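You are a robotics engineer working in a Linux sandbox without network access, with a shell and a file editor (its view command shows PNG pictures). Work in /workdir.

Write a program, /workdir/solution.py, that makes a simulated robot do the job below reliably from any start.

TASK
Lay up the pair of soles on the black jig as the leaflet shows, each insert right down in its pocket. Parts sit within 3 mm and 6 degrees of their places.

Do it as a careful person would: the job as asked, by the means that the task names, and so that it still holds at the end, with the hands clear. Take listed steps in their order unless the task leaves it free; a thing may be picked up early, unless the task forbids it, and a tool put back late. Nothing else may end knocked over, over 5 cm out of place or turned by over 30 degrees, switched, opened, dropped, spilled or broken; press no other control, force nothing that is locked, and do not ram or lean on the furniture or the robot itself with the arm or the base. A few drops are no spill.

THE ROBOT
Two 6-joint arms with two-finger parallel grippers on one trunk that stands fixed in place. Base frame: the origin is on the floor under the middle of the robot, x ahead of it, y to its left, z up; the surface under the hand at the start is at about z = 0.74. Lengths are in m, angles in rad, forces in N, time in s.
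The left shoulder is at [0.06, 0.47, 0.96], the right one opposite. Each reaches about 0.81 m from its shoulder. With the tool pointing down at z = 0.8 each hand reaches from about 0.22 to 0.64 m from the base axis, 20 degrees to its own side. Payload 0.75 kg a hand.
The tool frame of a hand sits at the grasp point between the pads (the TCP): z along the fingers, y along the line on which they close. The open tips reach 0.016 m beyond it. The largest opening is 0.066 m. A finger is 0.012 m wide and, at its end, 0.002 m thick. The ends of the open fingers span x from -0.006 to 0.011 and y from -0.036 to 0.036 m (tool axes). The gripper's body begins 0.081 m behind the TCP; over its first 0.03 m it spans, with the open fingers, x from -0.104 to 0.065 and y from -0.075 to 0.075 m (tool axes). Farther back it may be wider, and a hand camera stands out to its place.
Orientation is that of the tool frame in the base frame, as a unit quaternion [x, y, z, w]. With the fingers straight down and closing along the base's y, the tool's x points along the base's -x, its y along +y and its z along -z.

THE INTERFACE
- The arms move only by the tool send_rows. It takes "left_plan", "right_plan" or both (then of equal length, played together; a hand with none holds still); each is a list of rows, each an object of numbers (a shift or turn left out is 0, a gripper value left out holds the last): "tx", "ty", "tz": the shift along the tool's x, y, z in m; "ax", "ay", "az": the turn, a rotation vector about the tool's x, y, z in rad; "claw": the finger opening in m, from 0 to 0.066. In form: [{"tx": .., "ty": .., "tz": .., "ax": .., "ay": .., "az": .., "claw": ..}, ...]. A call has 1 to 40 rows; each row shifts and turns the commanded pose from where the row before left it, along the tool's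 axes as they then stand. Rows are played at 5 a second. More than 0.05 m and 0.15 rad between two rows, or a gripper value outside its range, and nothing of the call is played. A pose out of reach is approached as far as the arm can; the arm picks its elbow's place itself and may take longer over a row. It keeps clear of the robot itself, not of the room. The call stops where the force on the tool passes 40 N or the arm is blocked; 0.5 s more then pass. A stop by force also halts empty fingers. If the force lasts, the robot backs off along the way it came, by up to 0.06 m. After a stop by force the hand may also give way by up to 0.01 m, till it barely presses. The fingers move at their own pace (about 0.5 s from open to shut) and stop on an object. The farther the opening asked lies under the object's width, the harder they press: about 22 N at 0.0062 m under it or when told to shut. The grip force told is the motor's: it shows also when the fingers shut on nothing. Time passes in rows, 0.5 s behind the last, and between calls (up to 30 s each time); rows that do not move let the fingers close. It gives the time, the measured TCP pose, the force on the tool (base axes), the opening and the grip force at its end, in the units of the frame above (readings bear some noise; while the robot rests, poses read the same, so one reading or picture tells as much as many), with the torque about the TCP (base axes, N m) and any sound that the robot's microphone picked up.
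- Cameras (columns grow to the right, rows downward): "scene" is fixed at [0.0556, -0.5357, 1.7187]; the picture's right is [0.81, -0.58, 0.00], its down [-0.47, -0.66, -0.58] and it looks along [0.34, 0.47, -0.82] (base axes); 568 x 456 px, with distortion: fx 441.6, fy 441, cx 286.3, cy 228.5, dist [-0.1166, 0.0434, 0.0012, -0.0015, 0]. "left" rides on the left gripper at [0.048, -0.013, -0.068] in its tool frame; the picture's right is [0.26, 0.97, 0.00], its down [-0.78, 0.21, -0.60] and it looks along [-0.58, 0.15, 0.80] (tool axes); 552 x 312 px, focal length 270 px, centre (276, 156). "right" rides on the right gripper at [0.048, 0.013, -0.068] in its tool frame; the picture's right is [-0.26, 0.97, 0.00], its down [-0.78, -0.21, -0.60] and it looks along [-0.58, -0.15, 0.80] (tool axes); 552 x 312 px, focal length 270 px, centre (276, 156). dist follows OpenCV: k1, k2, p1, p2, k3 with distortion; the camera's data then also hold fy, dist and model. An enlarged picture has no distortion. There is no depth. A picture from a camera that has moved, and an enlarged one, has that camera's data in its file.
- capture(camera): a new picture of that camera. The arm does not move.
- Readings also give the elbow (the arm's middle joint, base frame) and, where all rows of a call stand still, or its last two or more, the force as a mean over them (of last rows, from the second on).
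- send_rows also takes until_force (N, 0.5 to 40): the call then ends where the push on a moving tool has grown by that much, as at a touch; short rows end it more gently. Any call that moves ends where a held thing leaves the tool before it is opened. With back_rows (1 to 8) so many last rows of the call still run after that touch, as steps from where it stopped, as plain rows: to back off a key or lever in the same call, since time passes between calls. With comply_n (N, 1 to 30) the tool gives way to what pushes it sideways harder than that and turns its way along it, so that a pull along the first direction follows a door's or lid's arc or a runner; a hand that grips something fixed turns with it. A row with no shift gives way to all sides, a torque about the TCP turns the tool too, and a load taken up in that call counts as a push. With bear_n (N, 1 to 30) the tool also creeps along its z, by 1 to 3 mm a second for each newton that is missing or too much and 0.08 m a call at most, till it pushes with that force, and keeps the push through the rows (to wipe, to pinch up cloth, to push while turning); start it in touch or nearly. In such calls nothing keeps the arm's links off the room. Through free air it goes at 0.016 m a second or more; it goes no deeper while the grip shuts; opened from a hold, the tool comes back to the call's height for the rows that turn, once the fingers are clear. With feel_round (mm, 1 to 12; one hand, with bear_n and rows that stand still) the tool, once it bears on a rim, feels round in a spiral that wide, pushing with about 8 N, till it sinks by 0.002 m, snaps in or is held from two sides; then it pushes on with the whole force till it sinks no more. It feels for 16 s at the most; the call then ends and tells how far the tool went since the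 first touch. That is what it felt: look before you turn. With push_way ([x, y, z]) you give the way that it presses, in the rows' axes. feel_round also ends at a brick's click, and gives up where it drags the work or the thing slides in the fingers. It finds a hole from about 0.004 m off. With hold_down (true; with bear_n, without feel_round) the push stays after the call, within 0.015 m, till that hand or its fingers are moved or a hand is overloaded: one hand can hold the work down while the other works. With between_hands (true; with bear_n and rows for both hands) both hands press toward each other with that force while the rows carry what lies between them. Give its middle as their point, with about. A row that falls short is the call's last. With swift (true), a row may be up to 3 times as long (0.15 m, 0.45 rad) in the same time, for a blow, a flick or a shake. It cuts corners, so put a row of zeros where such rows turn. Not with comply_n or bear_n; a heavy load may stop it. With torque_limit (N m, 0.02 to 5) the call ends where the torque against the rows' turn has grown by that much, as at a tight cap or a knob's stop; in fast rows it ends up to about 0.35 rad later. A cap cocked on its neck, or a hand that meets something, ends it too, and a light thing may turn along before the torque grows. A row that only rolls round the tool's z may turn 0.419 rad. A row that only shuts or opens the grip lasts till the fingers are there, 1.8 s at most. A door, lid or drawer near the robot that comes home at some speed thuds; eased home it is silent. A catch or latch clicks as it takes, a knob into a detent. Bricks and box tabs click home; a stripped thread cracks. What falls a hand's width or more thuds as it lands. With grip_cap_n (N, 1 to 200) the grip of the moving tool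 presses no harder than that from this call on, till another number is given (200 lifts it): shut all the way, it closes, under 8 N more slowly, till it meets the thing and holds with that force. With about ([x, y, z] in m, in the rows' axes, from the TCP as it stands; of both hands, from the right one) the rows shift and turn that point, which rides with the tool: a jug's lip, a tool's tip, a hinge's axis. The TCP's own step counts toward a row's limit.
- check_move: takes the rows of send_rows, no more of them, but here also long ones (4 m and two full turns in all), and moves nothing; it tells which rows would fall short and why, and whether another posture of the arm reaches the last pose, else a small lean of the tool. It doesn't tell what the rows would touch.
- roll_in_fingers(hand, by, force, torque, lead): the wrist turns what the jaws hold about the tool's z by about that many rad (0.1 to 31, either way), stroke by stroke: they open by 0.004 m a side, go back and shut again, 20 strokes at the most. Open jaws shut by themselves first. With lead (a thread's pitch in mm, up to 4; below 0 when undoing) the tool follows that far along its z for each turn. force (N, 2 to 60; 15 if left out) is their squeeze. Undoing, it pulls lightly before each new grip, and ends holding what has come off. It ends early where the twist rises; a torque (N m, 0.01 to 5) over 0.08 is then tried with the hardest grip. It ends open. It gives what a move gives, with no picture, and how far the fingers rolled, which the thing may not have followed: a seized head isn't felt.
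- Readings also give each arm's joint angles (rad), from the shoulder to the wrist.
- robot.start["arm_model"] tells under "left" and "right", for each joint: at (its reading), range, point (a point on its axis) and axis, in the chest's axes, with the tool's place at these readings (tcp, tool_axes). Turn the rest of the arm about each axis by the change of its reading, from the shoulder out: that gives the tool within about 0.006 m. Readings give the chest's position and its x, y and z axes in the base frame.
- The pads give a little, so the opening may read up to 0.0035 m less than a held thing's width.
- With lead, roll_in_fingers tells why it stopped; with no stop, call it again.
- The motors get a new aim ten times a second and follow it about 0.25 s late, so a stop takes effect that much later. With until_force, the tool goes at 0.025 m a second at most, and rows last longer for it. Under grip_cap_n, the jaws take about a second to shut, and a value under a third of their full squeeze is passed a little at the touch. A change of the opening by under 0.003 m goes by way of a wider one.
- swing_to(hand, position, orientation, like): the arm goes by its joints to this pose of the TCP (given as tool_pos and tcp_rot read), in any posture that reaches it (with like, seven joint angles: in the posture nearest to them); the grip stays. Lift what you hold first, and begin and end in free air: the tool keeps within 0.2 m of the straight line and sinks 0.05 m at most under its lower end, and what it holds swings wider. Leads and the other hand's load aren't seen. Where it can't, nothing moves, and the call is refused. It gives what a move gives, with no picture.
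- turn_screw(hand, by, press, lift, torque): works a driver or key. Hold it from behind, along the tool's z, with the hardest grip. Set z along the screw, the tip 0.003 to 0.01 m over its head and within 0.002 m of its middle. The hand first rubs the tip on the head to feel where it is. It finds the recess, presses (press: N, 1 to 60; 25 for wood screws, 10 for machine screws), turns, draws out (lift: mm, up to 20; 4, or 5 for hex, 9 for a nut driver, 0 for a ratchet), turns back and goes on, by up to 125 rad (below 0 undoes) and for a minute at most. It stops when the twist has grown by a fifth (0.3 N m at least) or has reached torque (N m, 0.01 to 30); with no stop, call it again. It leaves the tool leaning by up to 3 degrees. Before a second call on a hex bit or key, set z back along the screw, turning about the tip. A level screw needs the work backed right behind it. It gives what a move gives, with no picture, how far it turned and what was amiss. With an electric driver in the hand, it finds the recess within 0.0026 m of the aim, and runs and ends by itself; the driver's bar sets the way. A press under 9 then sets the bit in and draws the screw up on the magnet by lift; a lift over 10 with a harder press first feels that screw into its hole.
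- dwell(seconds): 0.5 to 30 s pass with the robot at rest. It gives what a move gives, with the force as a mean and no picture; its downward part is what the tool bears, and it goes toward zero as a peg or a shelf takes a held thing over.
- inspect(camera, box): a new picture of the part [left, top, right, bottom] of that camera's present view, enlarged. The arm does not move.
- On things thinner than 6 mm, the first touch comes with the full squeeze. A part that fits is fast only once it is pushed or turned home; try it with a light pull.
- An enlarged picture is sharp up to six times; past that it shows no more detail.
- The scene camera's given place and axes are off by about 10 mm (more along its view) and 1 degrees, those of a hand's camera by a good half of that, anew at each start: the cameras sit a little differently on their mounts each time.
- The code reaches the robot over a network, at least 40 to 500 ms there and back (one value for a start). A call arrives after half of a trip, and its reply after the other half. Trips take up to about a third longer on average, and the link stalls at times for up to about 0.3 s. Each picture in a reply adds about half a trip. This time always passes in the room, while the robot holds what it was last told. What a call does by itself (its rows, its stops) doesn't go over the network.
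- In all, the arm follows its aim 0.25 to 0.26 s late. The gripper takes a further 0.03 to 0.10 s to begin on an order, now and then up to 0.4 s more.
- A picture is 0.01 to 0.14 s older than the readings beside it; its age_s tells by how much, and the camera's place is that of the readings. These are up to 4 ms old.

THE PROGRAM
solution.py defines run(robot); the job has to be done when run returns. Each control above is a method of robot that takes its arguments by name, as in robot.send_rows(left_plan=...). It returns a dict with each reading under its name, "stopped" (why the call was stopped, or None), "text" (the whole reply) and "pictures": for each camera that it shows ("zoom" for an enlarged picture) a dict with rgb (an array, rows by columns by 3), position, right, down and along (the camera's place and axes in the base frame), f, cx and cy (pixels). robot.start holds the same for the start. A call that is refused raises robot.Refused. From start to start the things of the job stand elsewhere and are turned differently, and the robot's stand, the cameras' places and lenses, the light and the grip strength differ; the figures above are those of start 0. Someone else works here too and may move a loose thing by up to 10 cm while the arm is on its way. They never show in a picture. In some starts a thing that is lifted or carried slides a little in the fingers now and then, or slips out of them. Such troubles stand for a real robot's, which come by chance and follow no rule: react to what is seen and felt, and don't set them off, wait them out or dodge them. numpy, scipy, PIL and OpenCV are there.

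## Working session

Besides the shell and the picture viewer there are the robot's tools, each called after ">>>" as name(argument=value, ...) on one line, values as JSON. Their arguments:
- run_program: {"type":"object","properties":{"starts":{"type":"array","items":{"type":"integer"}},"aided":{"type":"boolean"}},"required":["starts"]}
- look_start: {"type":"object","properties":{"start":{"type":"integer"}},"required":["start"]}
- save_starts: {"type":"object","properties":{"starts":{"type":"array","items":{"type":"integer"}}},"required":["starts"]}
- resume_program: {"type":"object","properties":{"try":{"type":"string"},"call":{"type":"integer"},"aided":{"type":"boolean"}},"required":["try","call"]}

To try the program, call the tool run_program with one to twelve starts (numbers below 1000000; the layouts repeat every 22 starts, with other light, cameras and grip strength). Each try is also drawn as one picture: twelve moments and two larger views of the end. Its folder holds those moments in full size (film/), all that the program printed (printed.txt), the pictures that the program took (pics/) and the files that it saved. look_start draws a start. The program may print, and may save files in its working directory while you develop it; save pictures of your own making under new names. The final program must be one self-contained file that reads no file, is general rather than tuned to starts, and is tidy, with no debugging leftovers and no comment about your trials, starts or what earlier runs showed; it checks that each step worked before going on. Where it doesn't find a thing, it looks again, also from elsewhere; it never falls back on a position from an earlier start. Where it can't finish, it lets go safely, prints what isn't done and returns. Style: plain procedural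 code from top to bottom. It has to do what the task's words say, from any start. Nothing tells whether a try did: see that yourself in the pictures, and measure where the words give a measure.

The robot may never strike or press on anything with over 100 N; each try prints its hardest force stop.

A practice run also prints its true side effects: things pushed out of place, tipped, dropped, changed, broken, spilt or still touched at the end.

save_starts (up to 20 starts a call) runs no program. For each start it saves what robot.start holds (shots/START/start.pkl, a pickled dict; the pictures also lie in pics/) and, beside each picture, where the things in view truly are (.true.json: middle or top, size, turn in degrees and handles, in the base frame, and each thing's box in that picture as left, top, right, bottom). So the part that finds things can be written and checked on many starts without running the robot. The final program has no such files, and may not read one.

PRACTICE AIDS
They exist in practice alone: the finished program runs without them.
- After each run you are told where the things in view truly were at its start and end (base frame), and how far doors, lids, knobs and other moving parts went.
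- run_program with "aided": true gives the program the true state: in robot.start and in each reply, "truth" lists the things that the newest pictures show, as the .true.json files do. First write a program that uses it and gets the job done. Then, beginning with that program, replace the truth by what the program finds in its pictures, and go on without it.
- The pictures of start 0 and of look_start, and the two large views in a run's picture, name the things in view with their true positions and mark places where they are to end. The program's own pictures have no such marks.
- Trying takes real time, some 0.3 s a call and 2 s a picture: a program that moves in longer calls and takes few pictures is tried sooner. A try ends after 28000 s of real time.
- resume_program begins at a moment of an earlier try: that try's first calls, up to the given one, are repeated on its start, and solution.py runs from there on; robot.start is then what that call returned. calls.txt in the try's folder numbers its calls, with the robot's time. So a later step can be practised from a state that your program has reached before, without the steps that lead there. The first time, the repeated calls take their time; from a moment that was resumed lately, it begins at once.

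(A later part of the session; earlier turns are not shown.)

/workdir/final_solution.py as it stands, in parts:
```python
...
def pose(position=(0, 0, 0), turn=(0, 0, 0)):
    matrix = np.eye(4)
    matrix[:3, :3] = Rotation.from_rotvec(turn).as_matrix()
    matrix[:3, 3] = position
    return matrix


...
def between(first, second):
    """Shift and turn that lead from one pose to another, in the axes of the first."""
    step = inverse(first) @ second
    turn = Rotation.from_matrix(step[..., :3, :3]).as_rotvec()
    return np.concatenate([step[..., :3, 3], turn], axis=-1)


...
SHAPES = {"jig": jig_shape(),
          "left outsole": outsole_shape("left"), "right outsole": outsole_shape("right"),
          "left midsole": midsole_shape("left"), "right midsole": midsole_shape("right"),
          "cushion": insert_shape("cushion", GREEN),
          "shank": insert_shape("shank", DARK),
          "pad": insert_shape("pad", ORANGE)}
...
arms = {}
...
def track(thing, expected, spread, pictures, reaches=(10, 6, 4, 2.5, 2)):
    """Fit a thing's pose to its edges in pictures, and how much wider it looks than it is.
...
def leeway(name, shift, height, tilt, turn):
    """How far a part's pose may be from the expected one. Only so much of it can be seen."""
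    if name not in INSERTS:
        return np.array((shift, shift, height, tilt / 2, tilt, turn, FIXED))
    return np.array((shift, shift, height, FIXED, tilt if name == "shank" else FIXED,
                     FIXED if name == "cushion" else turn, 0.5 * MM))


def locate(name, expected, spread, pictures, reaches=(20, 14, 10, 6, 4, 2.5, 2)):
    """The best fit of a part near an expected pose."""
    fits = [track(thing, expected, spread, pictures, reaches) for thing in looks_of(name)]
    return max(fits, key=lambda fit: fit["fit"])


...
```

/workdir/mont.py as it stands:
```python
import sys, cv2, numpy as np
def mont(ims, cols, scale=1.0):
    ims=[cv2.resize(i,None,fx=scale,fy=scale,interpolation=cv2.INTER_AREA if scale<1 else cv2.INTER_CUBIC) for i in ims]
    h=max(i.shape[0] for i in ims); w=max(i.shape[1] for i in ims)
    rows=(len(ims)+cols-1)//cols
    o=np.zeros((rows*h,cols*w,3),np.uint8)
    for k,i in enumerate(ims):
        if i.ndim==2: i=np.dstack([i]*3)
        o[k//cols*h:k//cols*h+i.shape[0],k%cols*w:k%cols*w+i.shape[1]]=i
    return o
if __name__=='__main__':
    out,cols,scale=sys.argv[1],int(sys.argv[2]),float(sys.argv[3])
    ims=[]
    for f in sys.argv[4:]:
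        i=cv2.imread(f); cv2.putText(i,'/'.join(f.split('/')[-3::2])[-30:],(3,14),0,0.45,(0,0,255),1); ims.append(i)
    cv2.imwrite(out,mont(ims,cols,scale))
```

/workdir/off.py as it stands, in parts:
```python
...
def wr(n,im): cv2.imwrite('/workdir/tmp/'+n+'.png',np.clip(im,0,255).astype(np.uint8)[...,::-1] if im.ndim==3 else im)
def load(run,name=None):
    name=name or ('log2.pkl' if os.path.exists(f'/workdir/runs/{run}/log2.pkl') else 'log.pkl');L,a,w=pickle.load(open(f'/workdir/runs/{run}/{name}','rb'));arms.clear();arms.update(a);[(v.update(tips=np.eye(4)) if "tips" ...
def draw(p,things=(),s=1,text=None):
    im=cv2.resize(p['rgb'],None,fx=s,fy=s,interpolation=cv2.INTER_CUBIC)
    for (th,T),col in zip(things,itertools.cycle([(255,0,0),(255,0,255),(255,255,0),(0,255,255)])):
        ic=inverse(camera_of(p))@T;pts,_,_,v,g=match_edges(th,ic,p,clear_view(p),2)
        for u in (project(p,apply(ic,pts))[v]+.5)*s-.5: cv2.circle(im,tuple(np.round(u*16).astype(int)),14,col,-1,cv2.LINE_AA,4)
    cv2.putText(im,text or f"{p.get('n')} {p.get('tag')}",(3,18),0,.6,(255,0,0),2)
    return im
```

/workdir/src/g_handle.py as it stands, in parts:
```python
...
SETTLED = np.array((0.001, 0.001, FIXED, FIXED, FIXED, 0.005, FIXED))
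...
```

>>> run_program(starts=[7,25,9,10], aided=true)

```text
start 7: the program ran to its end; ended at 1422 s after 697 calls; force stops 0; side effects: none; picture: runs/026_start7/film.png
truly, at the start (base frame, m): left-foot outsole middle [0.521, 0.161, 0.749], turned -8.0 degrees; left-foot midsole middle [0.541, -0.236, 0.752], turned -179.0 degrees; heel cushion middle [0.351, 0.093, 0.746], turned -18.0 degrees; arch shank middle [0.624, 0.025, 0.755], turned -85.0 degrees; forefoot pad middle [0.377, -0.224, 0.744], turned -105.0 degrees; right-foot outsole middle [0.538, 0.291, 0.749], turned -171.0 degrees; right-foot midsole middle [0.549, -0.451, 0.752], turned -171.0 degrees; heel cushion middle [0.361, 0.234, 0.746], turned -128.0 degrees; arch shank middle [0.423, -0.326, 0.743], turned -143.0 degrees; forefoot pad middle [0.363, -0.421, 0.744], turned 95.0 degrees; shank rest middle [0.348, 0.01, 0.745], turned -90.0 degrees; shank rest middle [0.348, -0.11, 0.745], turned -90.0 degrees
truly, at the end (base frame, m): left-foot outsole middle [0.532, 0.011, 0.761], turned 0.0 degrees; left-foot midsole middle [0.532, 0.011, 0.768], turned -1.0 degrees; heel cushion middle [0.453, -0.11, 0.773], turned -63.0 degrees; arch shank middle [0.513, 0.019, 0.773], turned -1.0 degrees; forefoot pad middle [0.581, 0.01, 0.768], turned -1.0 degrees; right-foot outsole middle [0.532, -0.11, 0.761], turned 0.0 degrees; right-foot midsole middle [0.532, -0.109, 0.768], turned 0.0 degrees; heel cushion middle [0.452, 0.013, 0.773], turned 159.0 degrees; arch shank middle [0.514, -0.116, 0.773], turned -1.0 degrees; forefoot pad middle [0.582, -0.109, 0.768], turned 0.0 degrees; shank rest middle [0.348, -0.11, 0.745], turned -90.0 degrees; shank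 rest middle [0.348, 0.01, 0.745], turned -90.0 degrees

start 25: the program ran to its end; ended at 1299 s after 728 calls; force stops 0; side effects: none; picture: runs/026_start25/film.png
truly, at the start (base frame, m): left-foot outsole middle [0.552, 0.177, 0.749], turned 2.0 degrees; left-foot midsole middle [0.512, -0.269, 0.752], turned 167.0 degrees; heel cushion middle [0.338, 0.151, 0.746], turned 73.0 degrees; arch shank middle [0.547, -0.057, 0.755], turned 154.0 degrees; forefoot pad middle [0.351, -0.287, 0.744], turned -16.0 degrees; right-foot outsole middle [0.481, 0.395, 0.749], turned 176.0 degrees; right-foot midsole middle [0.637, -0.4, 0.752], turned -177.0 degrees; heel cushion middle [0.421, 0.301, 0.746], turned -29.0 degrees; arch shank middle [0.344, -0.252, 0.749], turned -39.0 degrees; forefoot pad middle [0.364, -0.371, 0.744], turned 172.0 degrees; shank rest middle [0.348, 0.01, 0.745], turned -90.0 degrees; shank rest middle [0.348, -0.11, 0.745], turned -90.0 degrees
truly, at the end (base frame, m): left-foot outsole middle [0.532, 0.01, 0.761], turned 0.0 degrees; left-foot midsole middle [0.532, 0.01, 0.768], turned 0.0 degrees; heel cushion middle [0.451, -0.113, 0.773], turned -1.0 degrees; arch shank middle [0.514, 0.017, 0.773], turned 180.0 degrees; forefoot pad middle [0.583, 0.011, 0.768], turned -180.0 degrees; right-foot outsole middle [0.53, -0.111, 0.761], turned 0.0 degrees; right-foot midsole middle [0.53, -0.111, 0.768], turned 0.0 degrees; heel cushion middle [0.452, 0.011, 0.773], turned 162.0 degrees; arch shank middle [0.512, -0.119, 0.773], turned -180.0 degrees; forefoot pad middle [0.581, -0.11, 0.768], turned 0.0 degrees; shank rest middle [0.348, -0.11, 0.745], turned -90.0 degrees; shank rest middle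 [0.348, 0.01, 0.745], turned -90.0 degrees

start 9: the program ran to its end; ended at 1438 s after 756 calls; force stops 0; side effects: none; picture: runs/026_start9/film.png
truly, at the start (base frame, m): left-foot outsole middle [0.529, 0.145, 0.749], turned 0.0 degrees; left-foot midsole middle [0.604, -0.24, 0.752], turned 169.0 degrees; heel cushion middle [0.424, 0.286, 0.746], turned -2.0 degrees; arch shank middle [0.485, -0.05, 0.755], turned 46.0 degrees; forefoot pad middle [0.363, -0.269, 0.744], turned -172.0 degrees; right-foot outsole middle [0.56, 0.376, 0.749], turned 98.0 degrees; right-foot midsole middle [0.605, -0.428, 0.752], turned -137.0 degrees; heel cushion middle [0.344, 0.083, 0.746], turned -21.0 degrees; arch shank middle [0.332, -0.097, 0.752], turned 42.0 degrees; forefoot pad middle [0.376, -0.371, 0.744], turned -22.0 degrees; shank rest middle [0.348, 0.01, 0.745], turned -90.0 degrees; shank rest middle [0.343, -0.069, 0.745], turned -90.0 degrees
truly, at the end (base frame, m): left-foot outsole middle [0.532, 0.011, 0.761], turned -1.0 degrees; left-foot midsole middle [0.532, 0.011, 0.768], turned -1.0 degrees; heel cushion middle [0.452, 0.014, 0.773], turned -108.0 degrees; arch shank middle [0.512, -0.118, 0.773], turned 0.0 degrees; forefoot pad middle [0.582, 0.01, 0.768], turned 0.0 degrees; right-foot outsole middle [0.531, -0.11, 0.761], turned 0.0 degrees; right-foot midsole middle [0.53, -0.11, 0.768], turned 0.0 degrees; heel cushion middle [0.451, -0.112, 0.773], turned -59.0 degrees; arch shank middle [0.513, 0.018, 0.773], turned 179.0 degrees; forefoot pad middle [0.58, -0.11, 0.768], turned 180.0 degrees; shank rest middle [0.344, -0.067, 0.745], turned -89.0 degrees; shank rest middle [0.348, 0.01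, 0.745], turned -90.0 degrees

start 10: the program ran to its end; ended at 1547 s after 801 calls; force stops 0; side effects: none; picture: runs/026_start10/film.png
truly, at the start (base frame, m): left-foot outsole middle [0.484, 0.15, 0.749], turned -4.0 degrees; left-foot midsole middle [0.519, -0.235, 0.752], turned 0.0 degrees; heel cushion middle [0.296, 0.12, 0.746], turned 107.0 degrees; arch shank middle [0.454, 0.042, 0.755], turned -60.0 degrees; forefoot pad middle [0.36, -0.26, 0.744], turned 125.0 degrees; right-foot outsole middle [0.412, 0.363, 0.749], turned 175.0 degrees; right-foot midsole middle [0.463, -0.399, 0.752], turned 18.0 degrees; heel cushion middle [0.381, 0.261, 0.746], turned 122.0 degrees; arch shank middle [0.332, -0.101, 0.754], turned -42.0 degrees; forefoot pad middle [0.299, -0.176, 0.744], turned 156.0 degrees; shank rest middle [0.298, 0.01, 0.745], turned -90.0 degrees; shank rest middle [0.301, -0.069, 0.745], turned -101.0 degrees
truly, at the end (base frame, m): left-foot outsole middle [0.481, 0.01, 0.761], turned 0.0 degrees; left-foot midsole middle [0.481, 0.01, 0.768], turned 0.0 degrees; heel cushion middle [0.403, -0.112, 0.773], turned 7.0 degrees; arch shank middle [0.462, 0.017, 0.773], turned 0.0 degrees; forefoot pad middle [0.532, -0.11, 0.768], turned 0.0 degrees; right-foot outsole middle [0.481, -0.111, 0.761], turned 0.0 degrees; right-foot midsole middle [0.482, -0.11, 0.768], turned 0.0 degrees; heel cushion middle [0.401, 0.011, 0.773], turned 21.0 degrees; arch shank middle [0.464, -0.117, 0.773], turned -180.0 degrees; forefoot pad middle [0.531, 0.01, 0.768], turned -1.0 degrees; shank rest middle [0.301, -0.069, 0.745], turned -101.0 degrees; shank rest middle [0.298, 0.01, 0.745], turned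 -90.0 degrees
```

```bash
cd /workdir; for s in 7 25 9 10; do echo "== $s"; cat runs/026_start$s/printed.txt | head -5; grep -E "CALL|DROPPED|NOT HELD|blocked|hemmed|moved|not allowed|gauge|plan|CHECK |nudge " runs/026_start$s/notes.txt | sed -E "s/\{'centre.*//" | cut -c1-150; done | head -230
```

```text
== 7
155.6 plan shank left cost 16.8 take 9.2 hold -7 0.70 lean 0.70 False [0.33 0.16 0.74] 1.57
255.5 plan right outsole left cost 7.3 take 0.9 hold -32 3.10 lean 0.70 False [0.4992 0.0068 0.752 ] 1.57
311.4 plan right outsole right cost 0.0 take 0.0 hold -32 -0.04 lean 0.52 True [ 0.5289 -0.1132  0.752 ] -0.0
374.7   CHECK right outsole False side 0.8 up 2.0 mean 0.4 
391.4   CHECK right outsole True side 1.0 up 1.4 mean 0.0 
391.4 plan left outsole left cost 0.4 take 0.4 hold -32 0.04 lean 0.52 True [0.5301 0.0066 0.752 ] -0.0
437.6   CHECK left outsole False side 0.2 up 2.4 mean 1.0 
455.2   CHECK left outsole True side 0.5 up 2.5 mean 1.2 
455.2 plan right midsole right cost 0.2 take 0.0 hold -32 -0.04 lean 0.10 True [ 0.5287 -0.1125  0.7559] -0.01
519.8   CHECK right midsole False side 1.3 up 16.0 mean 7.5 
519.8 plan right midsole right cost 0.0 take 0.0 hold -32 -0.04 lean 0.42 True [ 0.5282 -0.1119  0.7559] -0.01
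559.7   CHECK right midsole False side 1.0 up -0.2 mean -0.5 
577.8   CHECK right midsole True side 0.9 up 0.0 mean -0.4 
577.8 plan left midsole right cost 5.7 take 0.0 hold -32 3.18 lean 0.30 False [ 0.53 -0.26  0.74] -0.26
616.9 plan left midsole right cost 0.7 take 0.0 hold -32 0.04 lean 0.70 True [0.5295 0.0064 0.7559] -0.0
695.9   CHECK left midsole False side 1.7 up 0.3 mean -0.4 
712.2   CHECK left midsole True side 1.9 up 0.1 mean -0.5 
712.2 plan cushion right cost 0.0 take 0.0 hold 0 0.00 lean 0.42 True [ 0.4496 -0.1136  0.7669] -0.01
762.9   CHECK cushion right near True out -0.1 at [14.7221  8.4998] mean -0.9 proud -0.1 
762.9 plan cushion left cost 0.0 take 0.0 hold 0 0.00 lean 0.42 True [0.4507 0.0114 0.7669] -0.01
818.9   CHECK cushion left near True out -0.5 at [-4.3998 16.4203] mean -0.9 proud -0.3 
818.9 plan shank right cost 0.0 take 0.0 hold 0 0.00 lean 0.42 True [ 0.5113 -0.12    0.7694] -0.01
889.2   CHECK shank right near True out 0.2 at [24.7668  7.909 ] mean 0.1 proud 0.4 
889.2 plan shank left cost 0.2 take 0.0 hold 0 0.00 lean 0.52 True [0.512  0.016  0.7694] -0.01
959.1   CHECK shank left near True out 1.9 at [22.2893 -7.9996] mean 0.5 proud 3.9 
970.3   nudge left [-0.0394  0.9992  0.    ] [-0.  1. -0.] [ 0.1039  1.0233 -0.8867]
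992.2   CHECK shank left near True out 0.2 at [ 7.5827 -7.9997] mean 0.1 proud 0.4 
992.2 plan pad right cost 0.0 take 0.0 hold 0 0.00 lean 0.42 True [ 0.58   -0.1134  0.7634] -0.01
1025.8 plan pad right cost 0.0 take 0.0 hold 0 0.00 lean 0.42 True [ 0.58   -0.1134  0.7634] -0.01
1091.3   CHECK pad right near True out 0.0 at [14.898 18.866] mean -0.8 proud 0.5 
1091.3 plan pad right cost 6.5 take 0.0 hold 0 0.49 lean 0.70 True [0.5812 0.008  0.7634] -0.01
1258.2   CHECK left midsole False side 0.8 up 0.7 mean -0.0 
1275.9   CHECK left midsole True side 0.8 up 0.5 mean -0.2 
1275.9 plan pad left cost 6.1 take 0.0 hold 0 2.65 lean 0.70 True [0.5801 0.0074 0.7634] 3.13
1380.8   CHECK pad left near True out -0.6 at [  4.7466 -22.9992] mean -0.8 proud 0.8 
== 25
144.9 plan shank left cost 10.2 take 1.8 hold -20 0.00 lean 0.77 False [0.37 0.08 0.74] -1.57
191.7   moved [0.821  1.4885 3.1105 0.     0.     3.7459]
204.6   gauge [(np.float64(0.42), [-2.0, -3.0, 16.0, 128.0, -43.0, -26.0]), (np.float64(0.42), [-2.0, -3.0, 15.0, 88.0, -14.0, -10.0]), (np.float64(0.
204.6 plan shank right cost 9.3 take 4.2 hold 0 0.00 lean 0.61 False [ 0.61 -0.24  0.74] -0.26
246.1 plan right outsole left cost 13.6 take 0.0 hold -32 -0.04 lean 0.42 False [ 0.5085 -0.0106  0.752 ] -1.57
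286.2 plan right outsole right cost 6.5 take 0.1 hold -32 3.10 lean 0.61 False [ 0.47 -0.44  0.74] 1.57
348.3 plan right outsole right cost 0.0 take 0.0 hold -32 -0.04 lean 0.42 True [ 0.5374 -0.1206  0.752 ] -0.02
395.7   CHECK right outsole False side 1.2 up 1.3 mean 0.5 
410.4   CHECK right outsole True side 1.0 up 1.5 mean 0.5 
410.4 plan left outsole left cost 0.4 take 0.0 hold -32 0.04 lean 0.61 True [ 0.5396 -0.0002  0.752 ] -0.02
477.3   CHECK left outsole False side 4.0 up 4.7 mean 2.2 
493.4   CHECK left outsole True side 4.1 up 5.3 mean 2.7 
493.4 plan left outsole left cost 0.4 take 0.0 hold -32 0.04 lean 0.61 True [ 0.5396 -0.0002  0.752 ] -0.02
538.4   CHECK left outsole False side 1.7 up 1.6 mean -0.4 
552.9   CHECK left outsole True side 1.5 up 1.0 mean -1.1 
552.9 plan right midsole right cost 5.3 take 3.1 hold -32 -0.04 lean 0.15 True [ 0.5361 -0.1205  0.7559] -0.02
647.4   CHECK right midsole False side 4.1 up 11.8 mean 5.4 
662.1   CHECK right midsole True side 0.8 up 0.2 mean -0.3 
662.1 plan left midsole right cost 5.6 take 0.0 hold -32 3.18 lean 0.30 False [ 0.53 -0.29  0.74] -0.79
698.9 plan left midsole right cost 0.5 take 0.0 hold -32 0.04 lean 0.61 True [ 0.5402 -0.0015  0.7559] -0.02
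757.6   CHECK left midsole False side 1.8 up 0.4 mean -0.2 
773.8   CHECK left midsole True side 1.2 up -0.0 mean -0.6 
773.8 plan cushion right cost 0.1 take 0.1 hold 0 0.00 lean 0.52 True [ 0.4565 -0.121   0.7669] -0.03
844.6   CHECK cushion right near True out -0.4 at [  8.4998 -14.722 ] mean -0.8 proud 0.2 
844.6 plan cushion left cost 0.0 take 0.0 hold 0 0.00 lean 0.42 True [0.4598 0.0036 0.7669] -1.6
898.4   CHECK cushion left near True out -0.1 at [ -8.5    -14.7224] mean -0.7 proud -0.2 
898.4 plan shank right cost 0.2 take 0.2 hold 0 0.00 lean 0.42 True [ 0.5171 -0.1286  0.7694] -0.02
918.4   moved [ -3.5241  -2.6066   3.8562  -5.5216 125.1065  57.8615]
929.6   gauge [(np.float64(0.76), [1.0, 1.0, 5.0, 189.0, 148.0, -17.0]), (np.float64(0.79), [1.0, 1.0, 5.0, 176.0, 147.0, -14.0]), (np.float64(0.65), 
929.6 plan shank right cost 0.0 take 0.0 hold 0 0.00 lean 0.42 True [ 0.5171 -0.1286  0.7694] -0.02
1001.0   CHECK shank right near True out 0.2 at [-25.2156   7.8149] mean 0.1 proud 0.8 
1001.0 plan shank right cost 1.2 take 0.0 hold 0 0.00 lean 0.70 True [0.5226 0.0064 0.7694] -0.02
1091.7   CHECK shank left near True out 0.2 at [25.2156 -7.8148] mean 0.1 proud 0.7 
1091.7 plan pad right cost 0.0 take 0.0 hold 0 0.00 lean 0.42 True [ 0.5857 -0.1231  0.7634] -0.02
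1173.7   CHECK pad right near True out 0.2 at [12.6728 20.8322] mean -0.7 proud 0.8 
1173.7 plan pad right cost 6.3 take 0.0 hold 0 0.49 lean 0.70 True [ 0.5904 -0.0017  0.7634] -0.02
1246.6   CHECK pad left near True out 0.2 at [16.5868 16.4236] mean -0.6 proud 0.7 
== 9
155.9 plan shank right cost 5.8 take 0.4 hold 0 0.00 lean 0.15 False [ 0.43 -0.22  0.74] 0.0
224.0 plan right outsole left cost 10.9 take 0.0 hold -32 3.10 lean 0.77 False [ 0.5011 -0.0092  0.752 ] 1.57
267.8 plan right outsole right cost 0.0 take 0.0 hold -32 -0.04 lean 0.42 True [ 0.5312 -0.1092  0.752 ] 0.0
339.2   CHECK right outsole False side 1.1 up 1.8 mean 0.7 
355.1   CHECK right outsole True side 1.3 up 1.3 mean 0.1 
355.1 plan left outsole left cost 0.0 take 0.0 hold -32 0.04 lean 0.52 True [0.5309 0.0109 0.752 ] 0.0
427.8   CHECK left outsole False side 1.5 up 7.1 mean 4.3 
445.4   CHECK left outsole True side 1.5 up 7.1 mean 4.3 
445.4 plan left outsole left cost 0.0 take 0.0 hold -32 0.04 lean 0.52 True [0.5319 0.0099 0.752 ] 0.0
518.5   CHECK left outsole False side 1.5 up 7.4 mean 4.2 
536.3   CHECK left outsole True side 1.7 up 8.1 mean 4.7 
536.3 plan left outsole left cost 0.0 take 0.0 hold -32 0.04 lean 0.52 True [0.5319 0.0099 0.752 ] 0.0
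616.2   CHECK left outsole False side 1.5 up 6.7 mean 3.8 
634.0   CHECK left outsole True side 1.3 up 1.9 mean 1.0 
634.0 plan right midsole right cost 2.3 take 0.0 hold -32 3.10 lean 0.10 True [ 0.5295 -0.1087  0.7559] 0.0
701.4   CHECK right midsole False side 1.0 up -0.2 mean -0.4 
717.8   CHECK right midsole True side 1.4 up -0.3 mean -0.7 
717.8 plan left midsole right cost 6.2 take 0.0 hold -32 3.18 lean 0.30 False [ 0.56 -0.29  0.74] 1.05
769.0 plan left midsole right cost 0.7 take 0.0 hold -32 0.04 lean 0.70 True [0.5316 0.0101 0.7559] 0.01
833.0   CHECK left midsole False side 0.4 up 0.5 mean -0.2 
850.6   CHECK left midsole True side 0.7 up 0.4 mean -0.3 
850.6 plan cushion right cost 0.0 take 0.0 hold 0 0.00 lean 0.42 True [ 0.4509 -0.1107  0.7669] 0.0
918.3   CHECK cushion right near True out -0.0 at [13.4866 10.3486] mean -0.8 proud -0.2 
918.3 plan cushion left cost 0.0 take 0.0 hold 0 0.00 lean 0.42 True [0.4521 0.0123 0.7669] 0.01
973.8   CHECK cushion left near True out -0.4 at [ 8.4997 14.722 ] mean -0.9 proud -0.5 
973.8 plan shank right cost 0.0 take 0.0 hold 0 0.00 lean 0.42 True [ 0.5123 -0.1159  0.7694] 0.0
1044.7   CHECK shank right near True out 0.3 at [24.7668  7.909 ] mean 0.1 proud 0.3 
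1044.7 plan shank right cost 5.1 take 0.0 hold 0 0.00 lean 0.42 False [ 0.35 -0.12  0.74] -1.57
1063.7   moved [ -0.099    0.5748   4.4301   0.9461 224.7452  -5.2137]
1075.2   gauge [(np.float64(0.74), [1.0, -1.0, 8.0, -101.0, 300.0, 15.0]), (np.float64(0.74), [1.0, -1.0, 8.0, -110.0, 300.0, 16.0]), (np.float64(0.75
1075.2 plan shank right cost 2.1 take 0.0 hold -7 0.00 lean 0.70 True [0.5144 0.0173 0.7694] 0.01
1098.9   NOT HELD 0.0
1112.8   gauge [(np.float64(0.4), [5.0, 5.0, 10.0, 36.0, 439.0, 120.0]), (np.float64(0.44), [4.0, 5.0, 10.0, -87.0, 432.0, 136.0]), (np.float64(0.43),
1112.8 plan shank right cost 2.2 take 0.0 hold 0 0.00 lean 0.70 True [0.5144 0.0173 0.7694] 0.01
1121.6   moved [   9.582    15.7137  -10.2062   79.6899 -229.0553 -314.0766]
1133.8   gauge [(np.float64(0.84), [-0.0, 0.0, -1.0, -145.0, -2.0, 4.0]), (np.float64(0.84), [-0.0, 0.0, -1.0, -149.0, -2.0, 5.0]), (np.float64(0.84),
1133.8 plan shank right cost 5.9 take 2.8 hold -15 0.00 lean 0.61 True [0.5144 0.0173 0.7694] 0.01
1161.1   blocked [-1.3678 -0.1051 -4.0862]
1172.5   gauge [(np.float64(0.86), [-0.0, 1.0, -1.0, -133.0, -1.0, -4.0]), (np.float64(0.86), [-0.0, 1.0, -1.0, -138.0, -0.0, -3.0]), (np.float64(0.86
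1172.5 plan shank right cost 6.2 take 2.6 hold -7 0.00 lean 0.61 True [0.5144 0.0173 0.7694] 0.01
1258.4   CHECK shank left near True out 0.2 at [25.2156 -7.8148] mean 0.1 proud 0.7 
1258.4 plan pad right cost 0.0 take 0.0 hold 0 0.00 lean 0.42 True [ 0.581  -0.1088  0.7634] 0.0
1327.5   CHECK pad right near True out -0.2 at [10.0414 22.2082] mean -0.7 proud 0.5 
1327.5 plan pad right cost 7.0 take 0.0 hold 0 0.49 lean 0.70 True [0.5829 0.0112 0.7634] 0.01
1399.8   CHECK pad left near True out -0.4 at [-17.9996   7.1603] mean -0.6 proud 1.1 
== 10
164.1 plan shank left cost 5.3 take 0.0 hold 0 0.00 lean 0.42 False [0.45 0.22 0.74] 3.14
248.2 plan right outsole left cost 5.5 take 0.0 hold -32 -0.04 lean 0.42 False [ 0.462 -0.041  0.752] -1.57
294.7 plan right outsole right cost 0.1 take 0.0 hold -32 3.10 lean 0.30 True [ 0.4717 -0.111   0.752 ] -0.0
361.8   CHECK right outsole False side 2.0 up 2.0 mean 0.8 
380.2   CHECK right outsole True side 2.4 up 2.6 mean 0.6 
380.2 plan left outsole left cost 0.0 take 0.0 hold -32 0.04 lean 0.42 True [0.4723 0.0095 0.752 ] 0.0
448.7   CHECK left outsole False side 1.8 up 7.4 mean 3.9 
466.9   CHECK left outsole True side 1.7 up 6.7 mean 3.2 
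466.9 plan left outsole left cost 0.0 take 0.0 hold -32 0.04 lean 0.42 True [0.4718 0.0094 0.752 ] -0.0
526.1   CHECK left outsole False side 1.8 up 7.5 mean 3.8 
544.5   CHECK left outsole True side 1.7 up 6.8 mean 3.2 
544.5 plan left outsole left cost 0.0 take 0.0 hold -32 0.04 lean 0.42 True [0.4719 0.0092 0.752 ] -0.0
574.4   blocked [-1.7144 11.4953 -3.4921]
574.4 plan left outsole right cost 0.3 take 0.2 hold -32 0.04 lean 0.52 True [0.4719 0.0092 0.752 ] -0.0
647.5   CHECK left outsole False side 0.6 up 1.8 mean 1.2 
666.1   CHECK left outsole True side 1.2 up 2.5 mean 1.8 
666.1 plan right midsole right cost 0.1 take 0.0 hold -32 3.10 lean 0.30 True [ 0.4707 -0.1108  0.7559] -0.0
748.8 plan right midsole right cost 5.9 take 5.6 hold -32 3.10 lean 0.10 True [ 0.4714 -0.1104  0.7559] -0.0
772.0   NOT HELD 0.0564
782.2   CHECK right midsole False side 1.5 up 1.8 mean -1.5 
800.5   CHECK right midsole True side 1.9 up 2.3 mean -1.9 
800.5 plan left midsole right cost 1.0 take 1.0 hold -32 0.04 lean 0.42 True [0.4716 0.0097 0.7559] -0.0
859.2   CHECK left midsole False side 4.3 up 19.8 mean 10.4 
859.2 plan left midsole right cost 0.0 take 0.0 hold -32 0.04 lean 0.52 True [0.472  0.011  0.7559] -0.0
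900.6   CHECK left midsole False side 2.1 up 15.3 mean 10.4 
900.6 plan left midsole left cost 0.0 take 0.0 hold -32 0.04 lean 0.52 True [0.4719 0.0116 0.7559] -0.01
965.0   CHECK left midsole False side 3.2 up 14.9 mean 7.3 
965.0 plan left midsole left cost 3.1 take 3.1 hold -32 0.04 lean 0.52 True [0.4706 0.0092 0.7559] -0.01
1005.4   CHECK left midsole False side 2.2 up 11.4 mean 5.6 
1022.6   CHECK left midsole True side 1.0 up 1.5 mean 0.5 
1022.6 plan cushion right cost 0.0 take 0.0 hold 0 0.00 lean 0.42 True [ 0.3919 -0.1124  0.7669] 0.0
1122.2   CHECK cushion right near True out -0.3 at [13.4866 10.3486] mean -0.9 proud 1.0 
1122.2 plan cushion left cost 0.0 take 0.0 hold 0 0.00 lean 0.42 True [0.3922 0.0107 0.7669] -0.01
1199.7   CHECK cushion left near True out -0.6 at [16.8541  2.2189] mean -1.0 proud 0.0 
1199.7 plan shank right cost 1.5 take 0.0 hold 7 0.00 lean 0.15 True [ 0.4538 -0.1184  0.7694] -0.0
1215.3   moved [ -1.7695  -0.1979  11.1628  -1.14   110.1551   7.4862]
1230.9   gauge [(np.float64(0.49), [-1.0, 0.0, 11.0, -108.0, 19.0, -13.0]), (np.float64(0.49), [-1.0, 0.0, 11.0, -116.0, 22.0, -10.0]), (np.float64(0.
1230.9 plan shank right cost 0.0 take 0.0 hold 0 0.00 lean 0.42 True [ 0.4538 -0.1184  0.7694] -0.0
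1292.4   CHECK shank right near True out 0.1 at [30.   1.7] mean -0.0 proud 1.3 
1292.4 plan shank left cost 0.0 take 0.0 hold 0 0.00 lean 0.42 True [0.4539 0.016  0.7694] -0.0
1375.0   CHECK shank left near True out 0.1 at [22.2893 -7.9996] mean -0.0 proud 0.5 
1375.0 plan pad right cost 0.0 take 0.0 hold 0 0.00 lean 0.42 True [ 0.5223 -0.1117  0.7634] -0.0
1443.5   CHECK pad right near True out -0.3 at [14.898 18.866] mean -0.7 proud 1.2 
1443.5 plan pad right cost 0.9 take 0.0 hold 0 1.57 lean 0.70 True [0.5221 0.0083 0.7634] -0.0
1502.1   CHECK pad left near True out -0.3 at [16.5868 16.4236] mean -0.7 proud 1.2 
```

```bash
cd /workdir && awk '$1>=666 && $1<=801' runs/026_start10/notes.txt | sed -E "s/'foot_top_z.*//" | cut -c1-220; echo; awk '$1>=1091 && $1<=1381' runs/026_start7/notes.txt | sed -E "s/'foot_top_z.*//"| cut -c1-220
```

```text
666.1   look left outsole 2 [(np.float64(0.99), np.float64(1.25), True)]
666.1   CHECK left outsole True side 1.2 up 2.5 mean 1.8 {'centre': [0.482, 0.011, 0.761], 'yaw': 0.0, 'tilt': 0, 
666.1 CHECKPOINT 332 right midsole
666.1 plan right midsole right cost 0.1 take 0.0 hold -32 3.10 lean 0.30 True [ 0.4707 -0.1108  0.7559] -0.0
673.2   look right midsole 1 [(np.float64(1.0), np.float64(0.94), True)]
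676.2   look right midsole 2 [(np.float64(1.0), np.float64(1.72), True)]
676.2     seen [ 0.6983  0.1926  0.2331  1.6778 -2.7821  0.5579] z 0.7393
683.9   down [-1.5102 -1.3385 -0.2826]
694.7   down [ 0.4123  0.1256 -0.0609]
696.1   gripped [ 0.7879 -0.119  -0.4024] width 50.0 of 49.2
701.4   held fit 0.98 seen 0.46 [ 1.0078 -0.9418  0.2426 -1.3318 -9.1663  5.0949]
704.9   held fit 1.00 seen 0.46 [-0.0573  0.0397  0.0926  0.5524  2.1211 -0.1051]
704.9   seat fit 0.99 seen 0.30 [0.3966 0.336  0.0002 0.     0.     0.4272]
710.0   over [ 0.7342  0.8077 17.0997  1.0897  1.9116  1.9552]
714.3   held fit 1.00 seen 0.46 [ 0.0551 -0.0424 -0.0622 -1.3316 -0.1719 -0.1937]
714.3   seat fit 0.99 seen 0.30 [0.2363 0.0493 0.0002 0.     0.     1.1597]
719.3   over [-0.0834 -0.019  16.7992 -0.8388 -6.257  -0.2758]
721.4   in [ 0.7144  0.379   3.7845  0.9504 -8.4606 -1.9657] depth 1.1
731.7   look right midsole 2 [(np.float64(0.55), np.float64(1.73), True)]
748.8 likeliest right midsole [0.73, 0.3, 0.26, 0.26] [array([ 0.4717, -0.111 ,  0.754 ])]
748.8 plan right midsole right cost 5.9 take 5.6 hold -32 3.10 lean 0.10 True [ 0.4714 -0.1104  0.7559] -0.0
759.1   look right midsole 1 [(np.float64(0.98), np.float64(0.48), True)]
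762.1   look right midsole 2 [(np.float64(0.98), np.float64(1.22), True)]
762.1     seen [-0.2611  0.4677  2.1594  2.8883 -6.7109  3.9299] z 0.7561
770.2   down [-0.679  -0.0414 -0.9464]
772.0   gripped [-0.3761 -0.2988 -2.2088] width 56.4 of 49.2
772.0   NOT HELD 0.0564
782.2   look right midsole 2 [(np.float64(0.76), np.float64(1.74), True)]
782.2   CHECK right midsole False side 1.5 up 1.8 mean -1.5 {'centre': [0.481, -0.111, 0.768], 'yaw': 0.0, 'tilt': 0, 
793.7   pressed [2.2347 0.2553 1.5408] [-6.9, -7.4, 10.8]
800.5   look right midsole 2 [(np.float64(0.65), np.float64(1.75), True)]
800.5   CHECK right midsole True side 1.9 up 2.3 mean -1.9 {'centre': [0.481, -0.111, 0.768], 'yaw': 0.0, 'tilt': 0, 
800.5 CHECKPOINT 403 left midsole
800.5 plan left midsole right cost 1.0 take 1.0 hold -32 0.04 lean 0.42 True [0.4716 0.0097 0.7559] -0.0

1091.3   seat fit 1.00 seen 0.71 [-0.1076  0.1209  0.0003  0.     -0.      1.0992]
1091.3   seat fit 0.98 seen 0.62 [ 0.1769  0.0663 -0.0001  0.      0.      0.1827]
1091.3   CHECK pad right near True out 0.0 at [14.898 18.866] mean -0.8 proud 0.5 {'centre': [0.582, -0.109, 0.768], 'yaw': 0.0, 'tilt': 0, 
1091.3 CHECKPOINT 551 left pad
1091.3 plan pad right cost 6.5 take 0.0 hold 0 0.49 lean 0.70 True [0.5812 0.008  0.7634] -0.01
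1109.3   look pad 1 [(np.float64(1.0), np.float64(0.65), True), (np.float64(1.0), np.float64(0.65), True)]
1112.5   look pad 2 [(np.float64(1.0), np.float64(1.65), True), (np.float64(1.0), np.float64(1.65), True), (np.float64(1.0), np.float64(1.65), True)]
1112.5     seen [-1.0707  0.547   0.2326  0.     -0.     -0.1989] z 0.7402
1120.7   down [-3.0426 -0.0045 -0.4076]
1131.1   down [1.4122 0.2568 0.5034]
1132.5   gripped [0.7877 0.4977 0.3282] width 47.4 of 48.8
1146.8   held fit 1.00 seen 0.81 [ 0.7641 -0.6244  0.0676 -0.     -0.      5.0531]
1149.7   held fit 1.00 seen 0.81 [-0.0343  0.1459  0.1293 -0.     -0.     -4.8723]
1149.7   seat fit 0.99 seen 0.51 [ 0.5366  0.1482  0.0002  0.     -0.      0.7829]
1154.8   over [-1.1653 -0.6227 10.1506 -5.5592  6.741  -1.173 ]
1159.0   held fit 1.00 seen 0.81 [-0.0036 -0.0082  0.1133 -0.     -0.      1.4761]
1159.0   seat fit 0.99 seen 0.52 [-0.0168  0.0012  0.0002  0.     -0.     -0.1185]
1167.0   over [-1.2648  0.5412  9.9282 -5.2611  0.2805  4.1273]
1171.2   held fit 1.00 seen 0.81 [-0.0259 -0.016   0.0419 -0.     -0.      4.3641]
1171.2   seat fit 1.00 seen 0.51 [-0.0479 -0.045   0.0002  0.     -0.     -0.9395]
1179.0   over [ 2.3034  2.4723 18.7543  8.0298 -7.4958  2.7508]
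1183.2   held fit 1.00 seen 0.81 [ 0.0068  0.0188  0.0517 -0.     -0.     -2.3389]
1183.2   seat fit 0.99 seen 0.51 [ 0.0455  0.0057  0.0003  0.     -0.      0.6889]
1190.9   over [-0.6802 -1.742   5.755   5.4751  1.133  -4.0839]
1195.0   held fit 1.00 seen 0.81 [ 0.0276 -0.0353  0.0463 -0.     -0.      0.6138]
1195.0   seat fit 0.70 seen 0.51 [-1.0194 -0.0206  0.0001 -0.     -0.     -1.1572]
1202.7   over [ 2.5235  2.8959 15.5673  2.7224 -3.8867 -4.9634]
1207.1   held fit 1.00 seen 0.81 [-0.0167 -0.0174  0.0332 -0.     -0.     -0.5693]
1207.1   seat fit 0.63 seen 0.51 [ 0.1065 -0.1212  0.0001 -0.     -0.     -0.8505]
1239.6   held fit 1.00 seen 0.81 [ 0.0192 -0.0735 -0.1192 -0.     -0.      1.2454]
1248.2   laid [-1.53    0.1269 -0.1527 -2.9722  3.2348  4.288 ]
1258.2   look left midsole 2 [(np.float64(1.0), np.float64(1.67), True)]
1258.2   CHECK left midsole False side 0.8 up 0.7 mean -0.0 {'centre': [0.531, 0.011, 0.768], 'yaw': 0.0, 'tilt': 0, 
1269.7   pressed [0.2508 1.5437 0.8943] [-4.3, -4.0, 9.5]
1275.9   look left midsole 2 [(np.float64(1.0), np.float64(1.69), True)]
1275.9   CHECK left midsole True side 0.8 up 0.5 mean -0.2 {'centre': [0.531, 0.011, 0.768], 'yaw': 0.0, 'tilt': 0, 
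1275.9 plan pad left cost 6.1 take 0.0 hold 0 2.65 lean 0.70 True [0.5801 0.0074 0.7634] 3.13
1305.0   look pad 1 [(np.float64(1.0), np.float64(0.58), True), (np.float64(0.34), np.float64(0.67), True)]
1308.3   look pad 2 [(np.float64(1.0), np.float64(1.6), True), (np.float64(0.5), np.float64(1.62), True), (np.float64(1.0), np.float64(1.6), True)]
1308.3     seen [-2.037  -0.3521 -1.0034 -0.      0.     89.694 ] z 0.7390
1316.4   down [-1.8405  0.9961 -2.083 ]
1326.9   down [ 0.2112 -0.049   0.2091]
1328.8   gripped [-0.0229 -0.0493 -0.2976] width 47.4 of 48.7
1341.9   held fit 1.00 seen 0.77 [  -0.0352   -0.0545    0.0115   -0.        0.     -189.5959]
1345.2   held fit 1.00 seen 0.77 [0.0296 0.0409 0.0706 0.     0.     1.6978]
1345.2   seat fit 0.97 seen 0.63 [-0.7363  0.1744  0.0001  0.     -0.      0.0872]
1350.2   over [-0.1137 -0.89    8.8371  0.5042  1.1554  5.5244]
1354.6   held fit 1.00 seen 0.77 [ 0.027  -0.0152  0.0227 -0.      0.     -1.2758]
1354.6   seat fit 0.95 seen 0.62 [-0.2044 -0.0295 -0.      0.     -0.     -0.0114]
1359.7   over [-0.1222  0.1617 10.1866  8.0306  8.507  -2.9503]
1361.3   in [-0.9561 -0.2643  7.8368  8.8736 12.7754 -3.3914] depth 4.1
1374.8   pressed [ 1.3572 -0.2275  0.7868] [-7.8, 7.7, 8.4]
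1380.8   seat fit 1.00 seen 0.57 [ 0.3816 -0.4327  0.0003 -0.     -0.     -5.6033]
1380.8   seat fit 1.00 seen 0.60 [ 0.2476 -0.0208 -0.0002 -0.      0.      0.3879]
1380.8   CHECK pad left near True out -0.6 at [  4.7466 -22.9992] mean -0.8 proud 0.8 {'centre': [0.581, 0.01, 0.768], 'yaw': -1.0, 'tilt': 0, 
```

View /workdir/runs/026_start10/film.png

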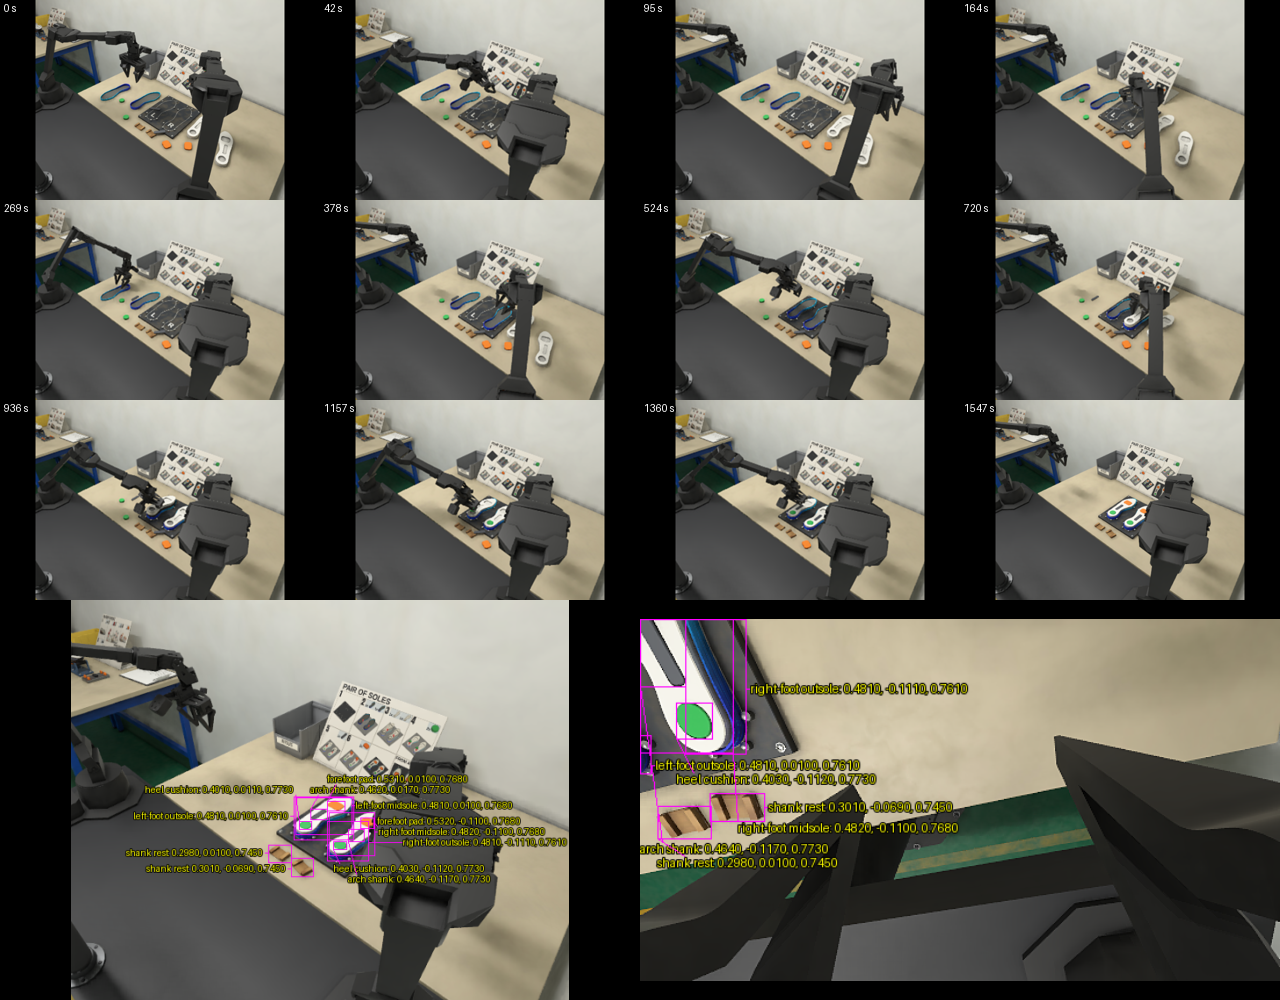

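```bash
cd /workdir && cat > t48.py <<'EOF'
from off import *
L=load('026_start10')
P=[p for p in L if p['tag']=='check' and 330<p['n']<404]
seat=pose((0.4714,-0.1104,0.7559))
ims=[]
for p in P:
    f=locate('right midsole',seat,leeway('right midsole',0.02,0.008,0.15,0.3),[p])
    f2=track(SHAPES['right midsole'],seat,5*SETTLED,[p],(8,5,3,2))
    print(p['n'],p['hand'],p['joints'],round(f['fit'],2),between(seat,f['pose'])*1000, round(f2['fit'],2),between(seat,f2['pose'])*1000)
    ims.append(draw(p,[(SHAPES['right midsole'],seat)]))
wr('m',np.vstack([np.hstack(ims[i:i+2]) for i in range(0,len(ims)-1,2)]))
print(arms['right']['errors'].reshape(5,6))
EOF
python t48.py; grep -E "rms|calibrated|fingertips" runs/026_start10/notes.txt
```

```text
332 right [ 1.0736 -0.4417  0.5438 -0.3896  1.12   -2.2643] 0.36 [ -3.1366   5.5539  -1.168   -4.5416  -7.7845 -10.5999] 0.41 [-0.7956  1.4359 -0.0001  0.     -0.     -4.6772]
368 right [ 0.6237 -0.6547  0.9138  0.3182  1.4526  1.0828] 1.0 [ -0.0249  -0.7642   0.2261 -14.4258  -2.7246   0.0779] 1.0 [ 0.0197 -0.6133  0.0029 -0.0001 -0.0001 -1.4966]
370 right [ 0.6685 -0.3495  0.3014  0.3282  1.7074  1.2297] 1.0 [  1.2477   1.8974   0.4239 -17.4237   1.1928  -6.2067] 1.0 [ 1.3075  2.02    0.007  -0.0003 -0.0001 -6.786 ]
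390 right [ 0.6254 -0.6512  0.9104  0.3169  1.4518  1.0823] 0.99 [ -0.381   -1.2088  -0.0428 -10.8677  -1.0486   2.7435] 0.99 [-0.365  -1.0654  0.0006 -0.     -0.0001  1.9591]
392 right [ 0.669  -0.3858  0.3679  0.3296  1.6773  1.2211] 0.99 [  0.4702   0.365   -0.1446 -18.3805  -0.8268  -0.7933] 0.99 [ 0.4504  0.6526  0.001  -0.0002  0.     -2.2522]
401 right [ 0.6282 -0.6512  0.9023  0.3167  1.4571  1.0867] 1.0 [ -0.1787  -1.2703  -0.0197 -19.6688  -1.0464   2.5899] 1.0 [-0.1394 -1.0149  0.0018 -0.0001 -0.0001  1.1459]
403 right [ 0.6683 -0.3635  0.3279  0.3298  1.6969  1.2268] 0.99 [  0.8848   0.9103   0.051  -20.6494  -0.7693  -1.7938] 0.99 [ 0.8858  1.1825  0.0039 -0.0003 -0.     -3.1859]
[[-0.0201 -0.0007 -0.004   0.0558  0.0684 -0.0067]
 [-0.      0.0005  0.0013  0.0018 -0.0033  0.0001]
 [ 0.0011 -0.004  -0.0025 -0.005  -0.0024  0.0001]
 [ 0.0018 -0.0047 -0.007   0.0046 -0.0039 -0.0034]
 [ 0.0032 -0.0016  0.0031  0.0067 -0.0031  0.    ]]
78.2 calibrated left 9
78.2 fingertips left 1.0 [-0.4    -1.4342 -0.0025  0.134   0.1543 -0.4237]
114.2 rms 12 0.16855085791724833
164.1 calibrated right 9
164.1 fingertips right 1.0 [ 0.4235  0.6497 -0.5636  1.2695 -0.0319 -1.8314]
```

View /workdir/tmp/m.png

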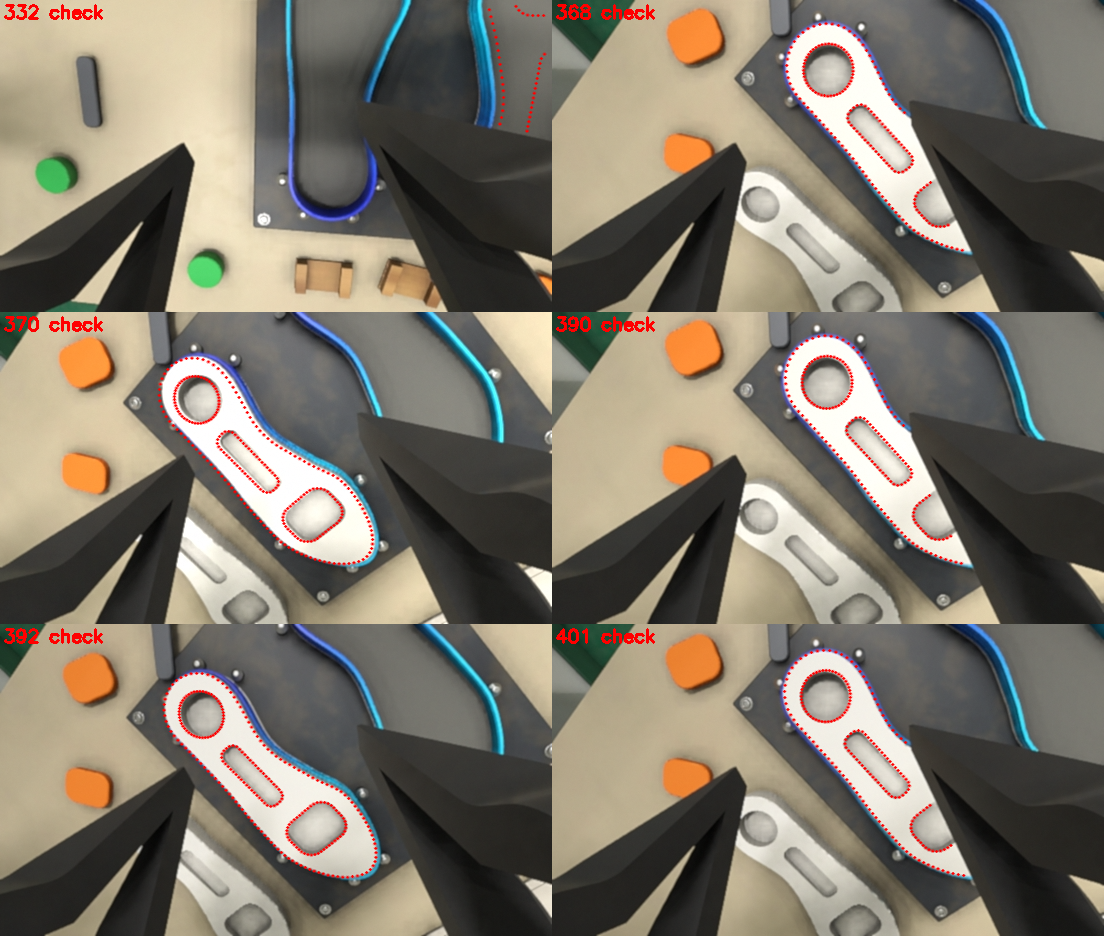

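```bash
cd /workdir && sed -n '366,372p' runs/026_start10/calls.txt | cut -c1-400; ls runs/026_start10/pics | sed -n '1,5p'; ls runs/026_start10/pics | wc -l; ls runs/026_start10/pics | grep -E "^3(6[6-9]|70)"
```

```text
366 727.3 s send_rows
367 728.9 s send_rows
368 729.2 s capture
369 731.7 s send_rows
370 732.0 s capture
371 736.9 s send_rows
372 737.1 s capture
000_left.json
000_left.png
000_right.json
000_right.png
000_scene.json
346
```

```bash
cd /workdir && grep -hE "look (left|right) (out|mid)sole 2" runs/02[2-6]_*/notes.txt | sed -E 's/np.float64//g' | awk '{print $6}' | tr -d '[(),' | sort -n | awk '{a[NR]=$1} END{print NR; for(i=1;i<=25;i++) printf "%s ", a[i]; print ""}'
```

```text
255
fit fit fit fit fit fit fit fit fit fit fit fit fit fit fit fit fit fit fit fit fit fit fit fit fit 
```

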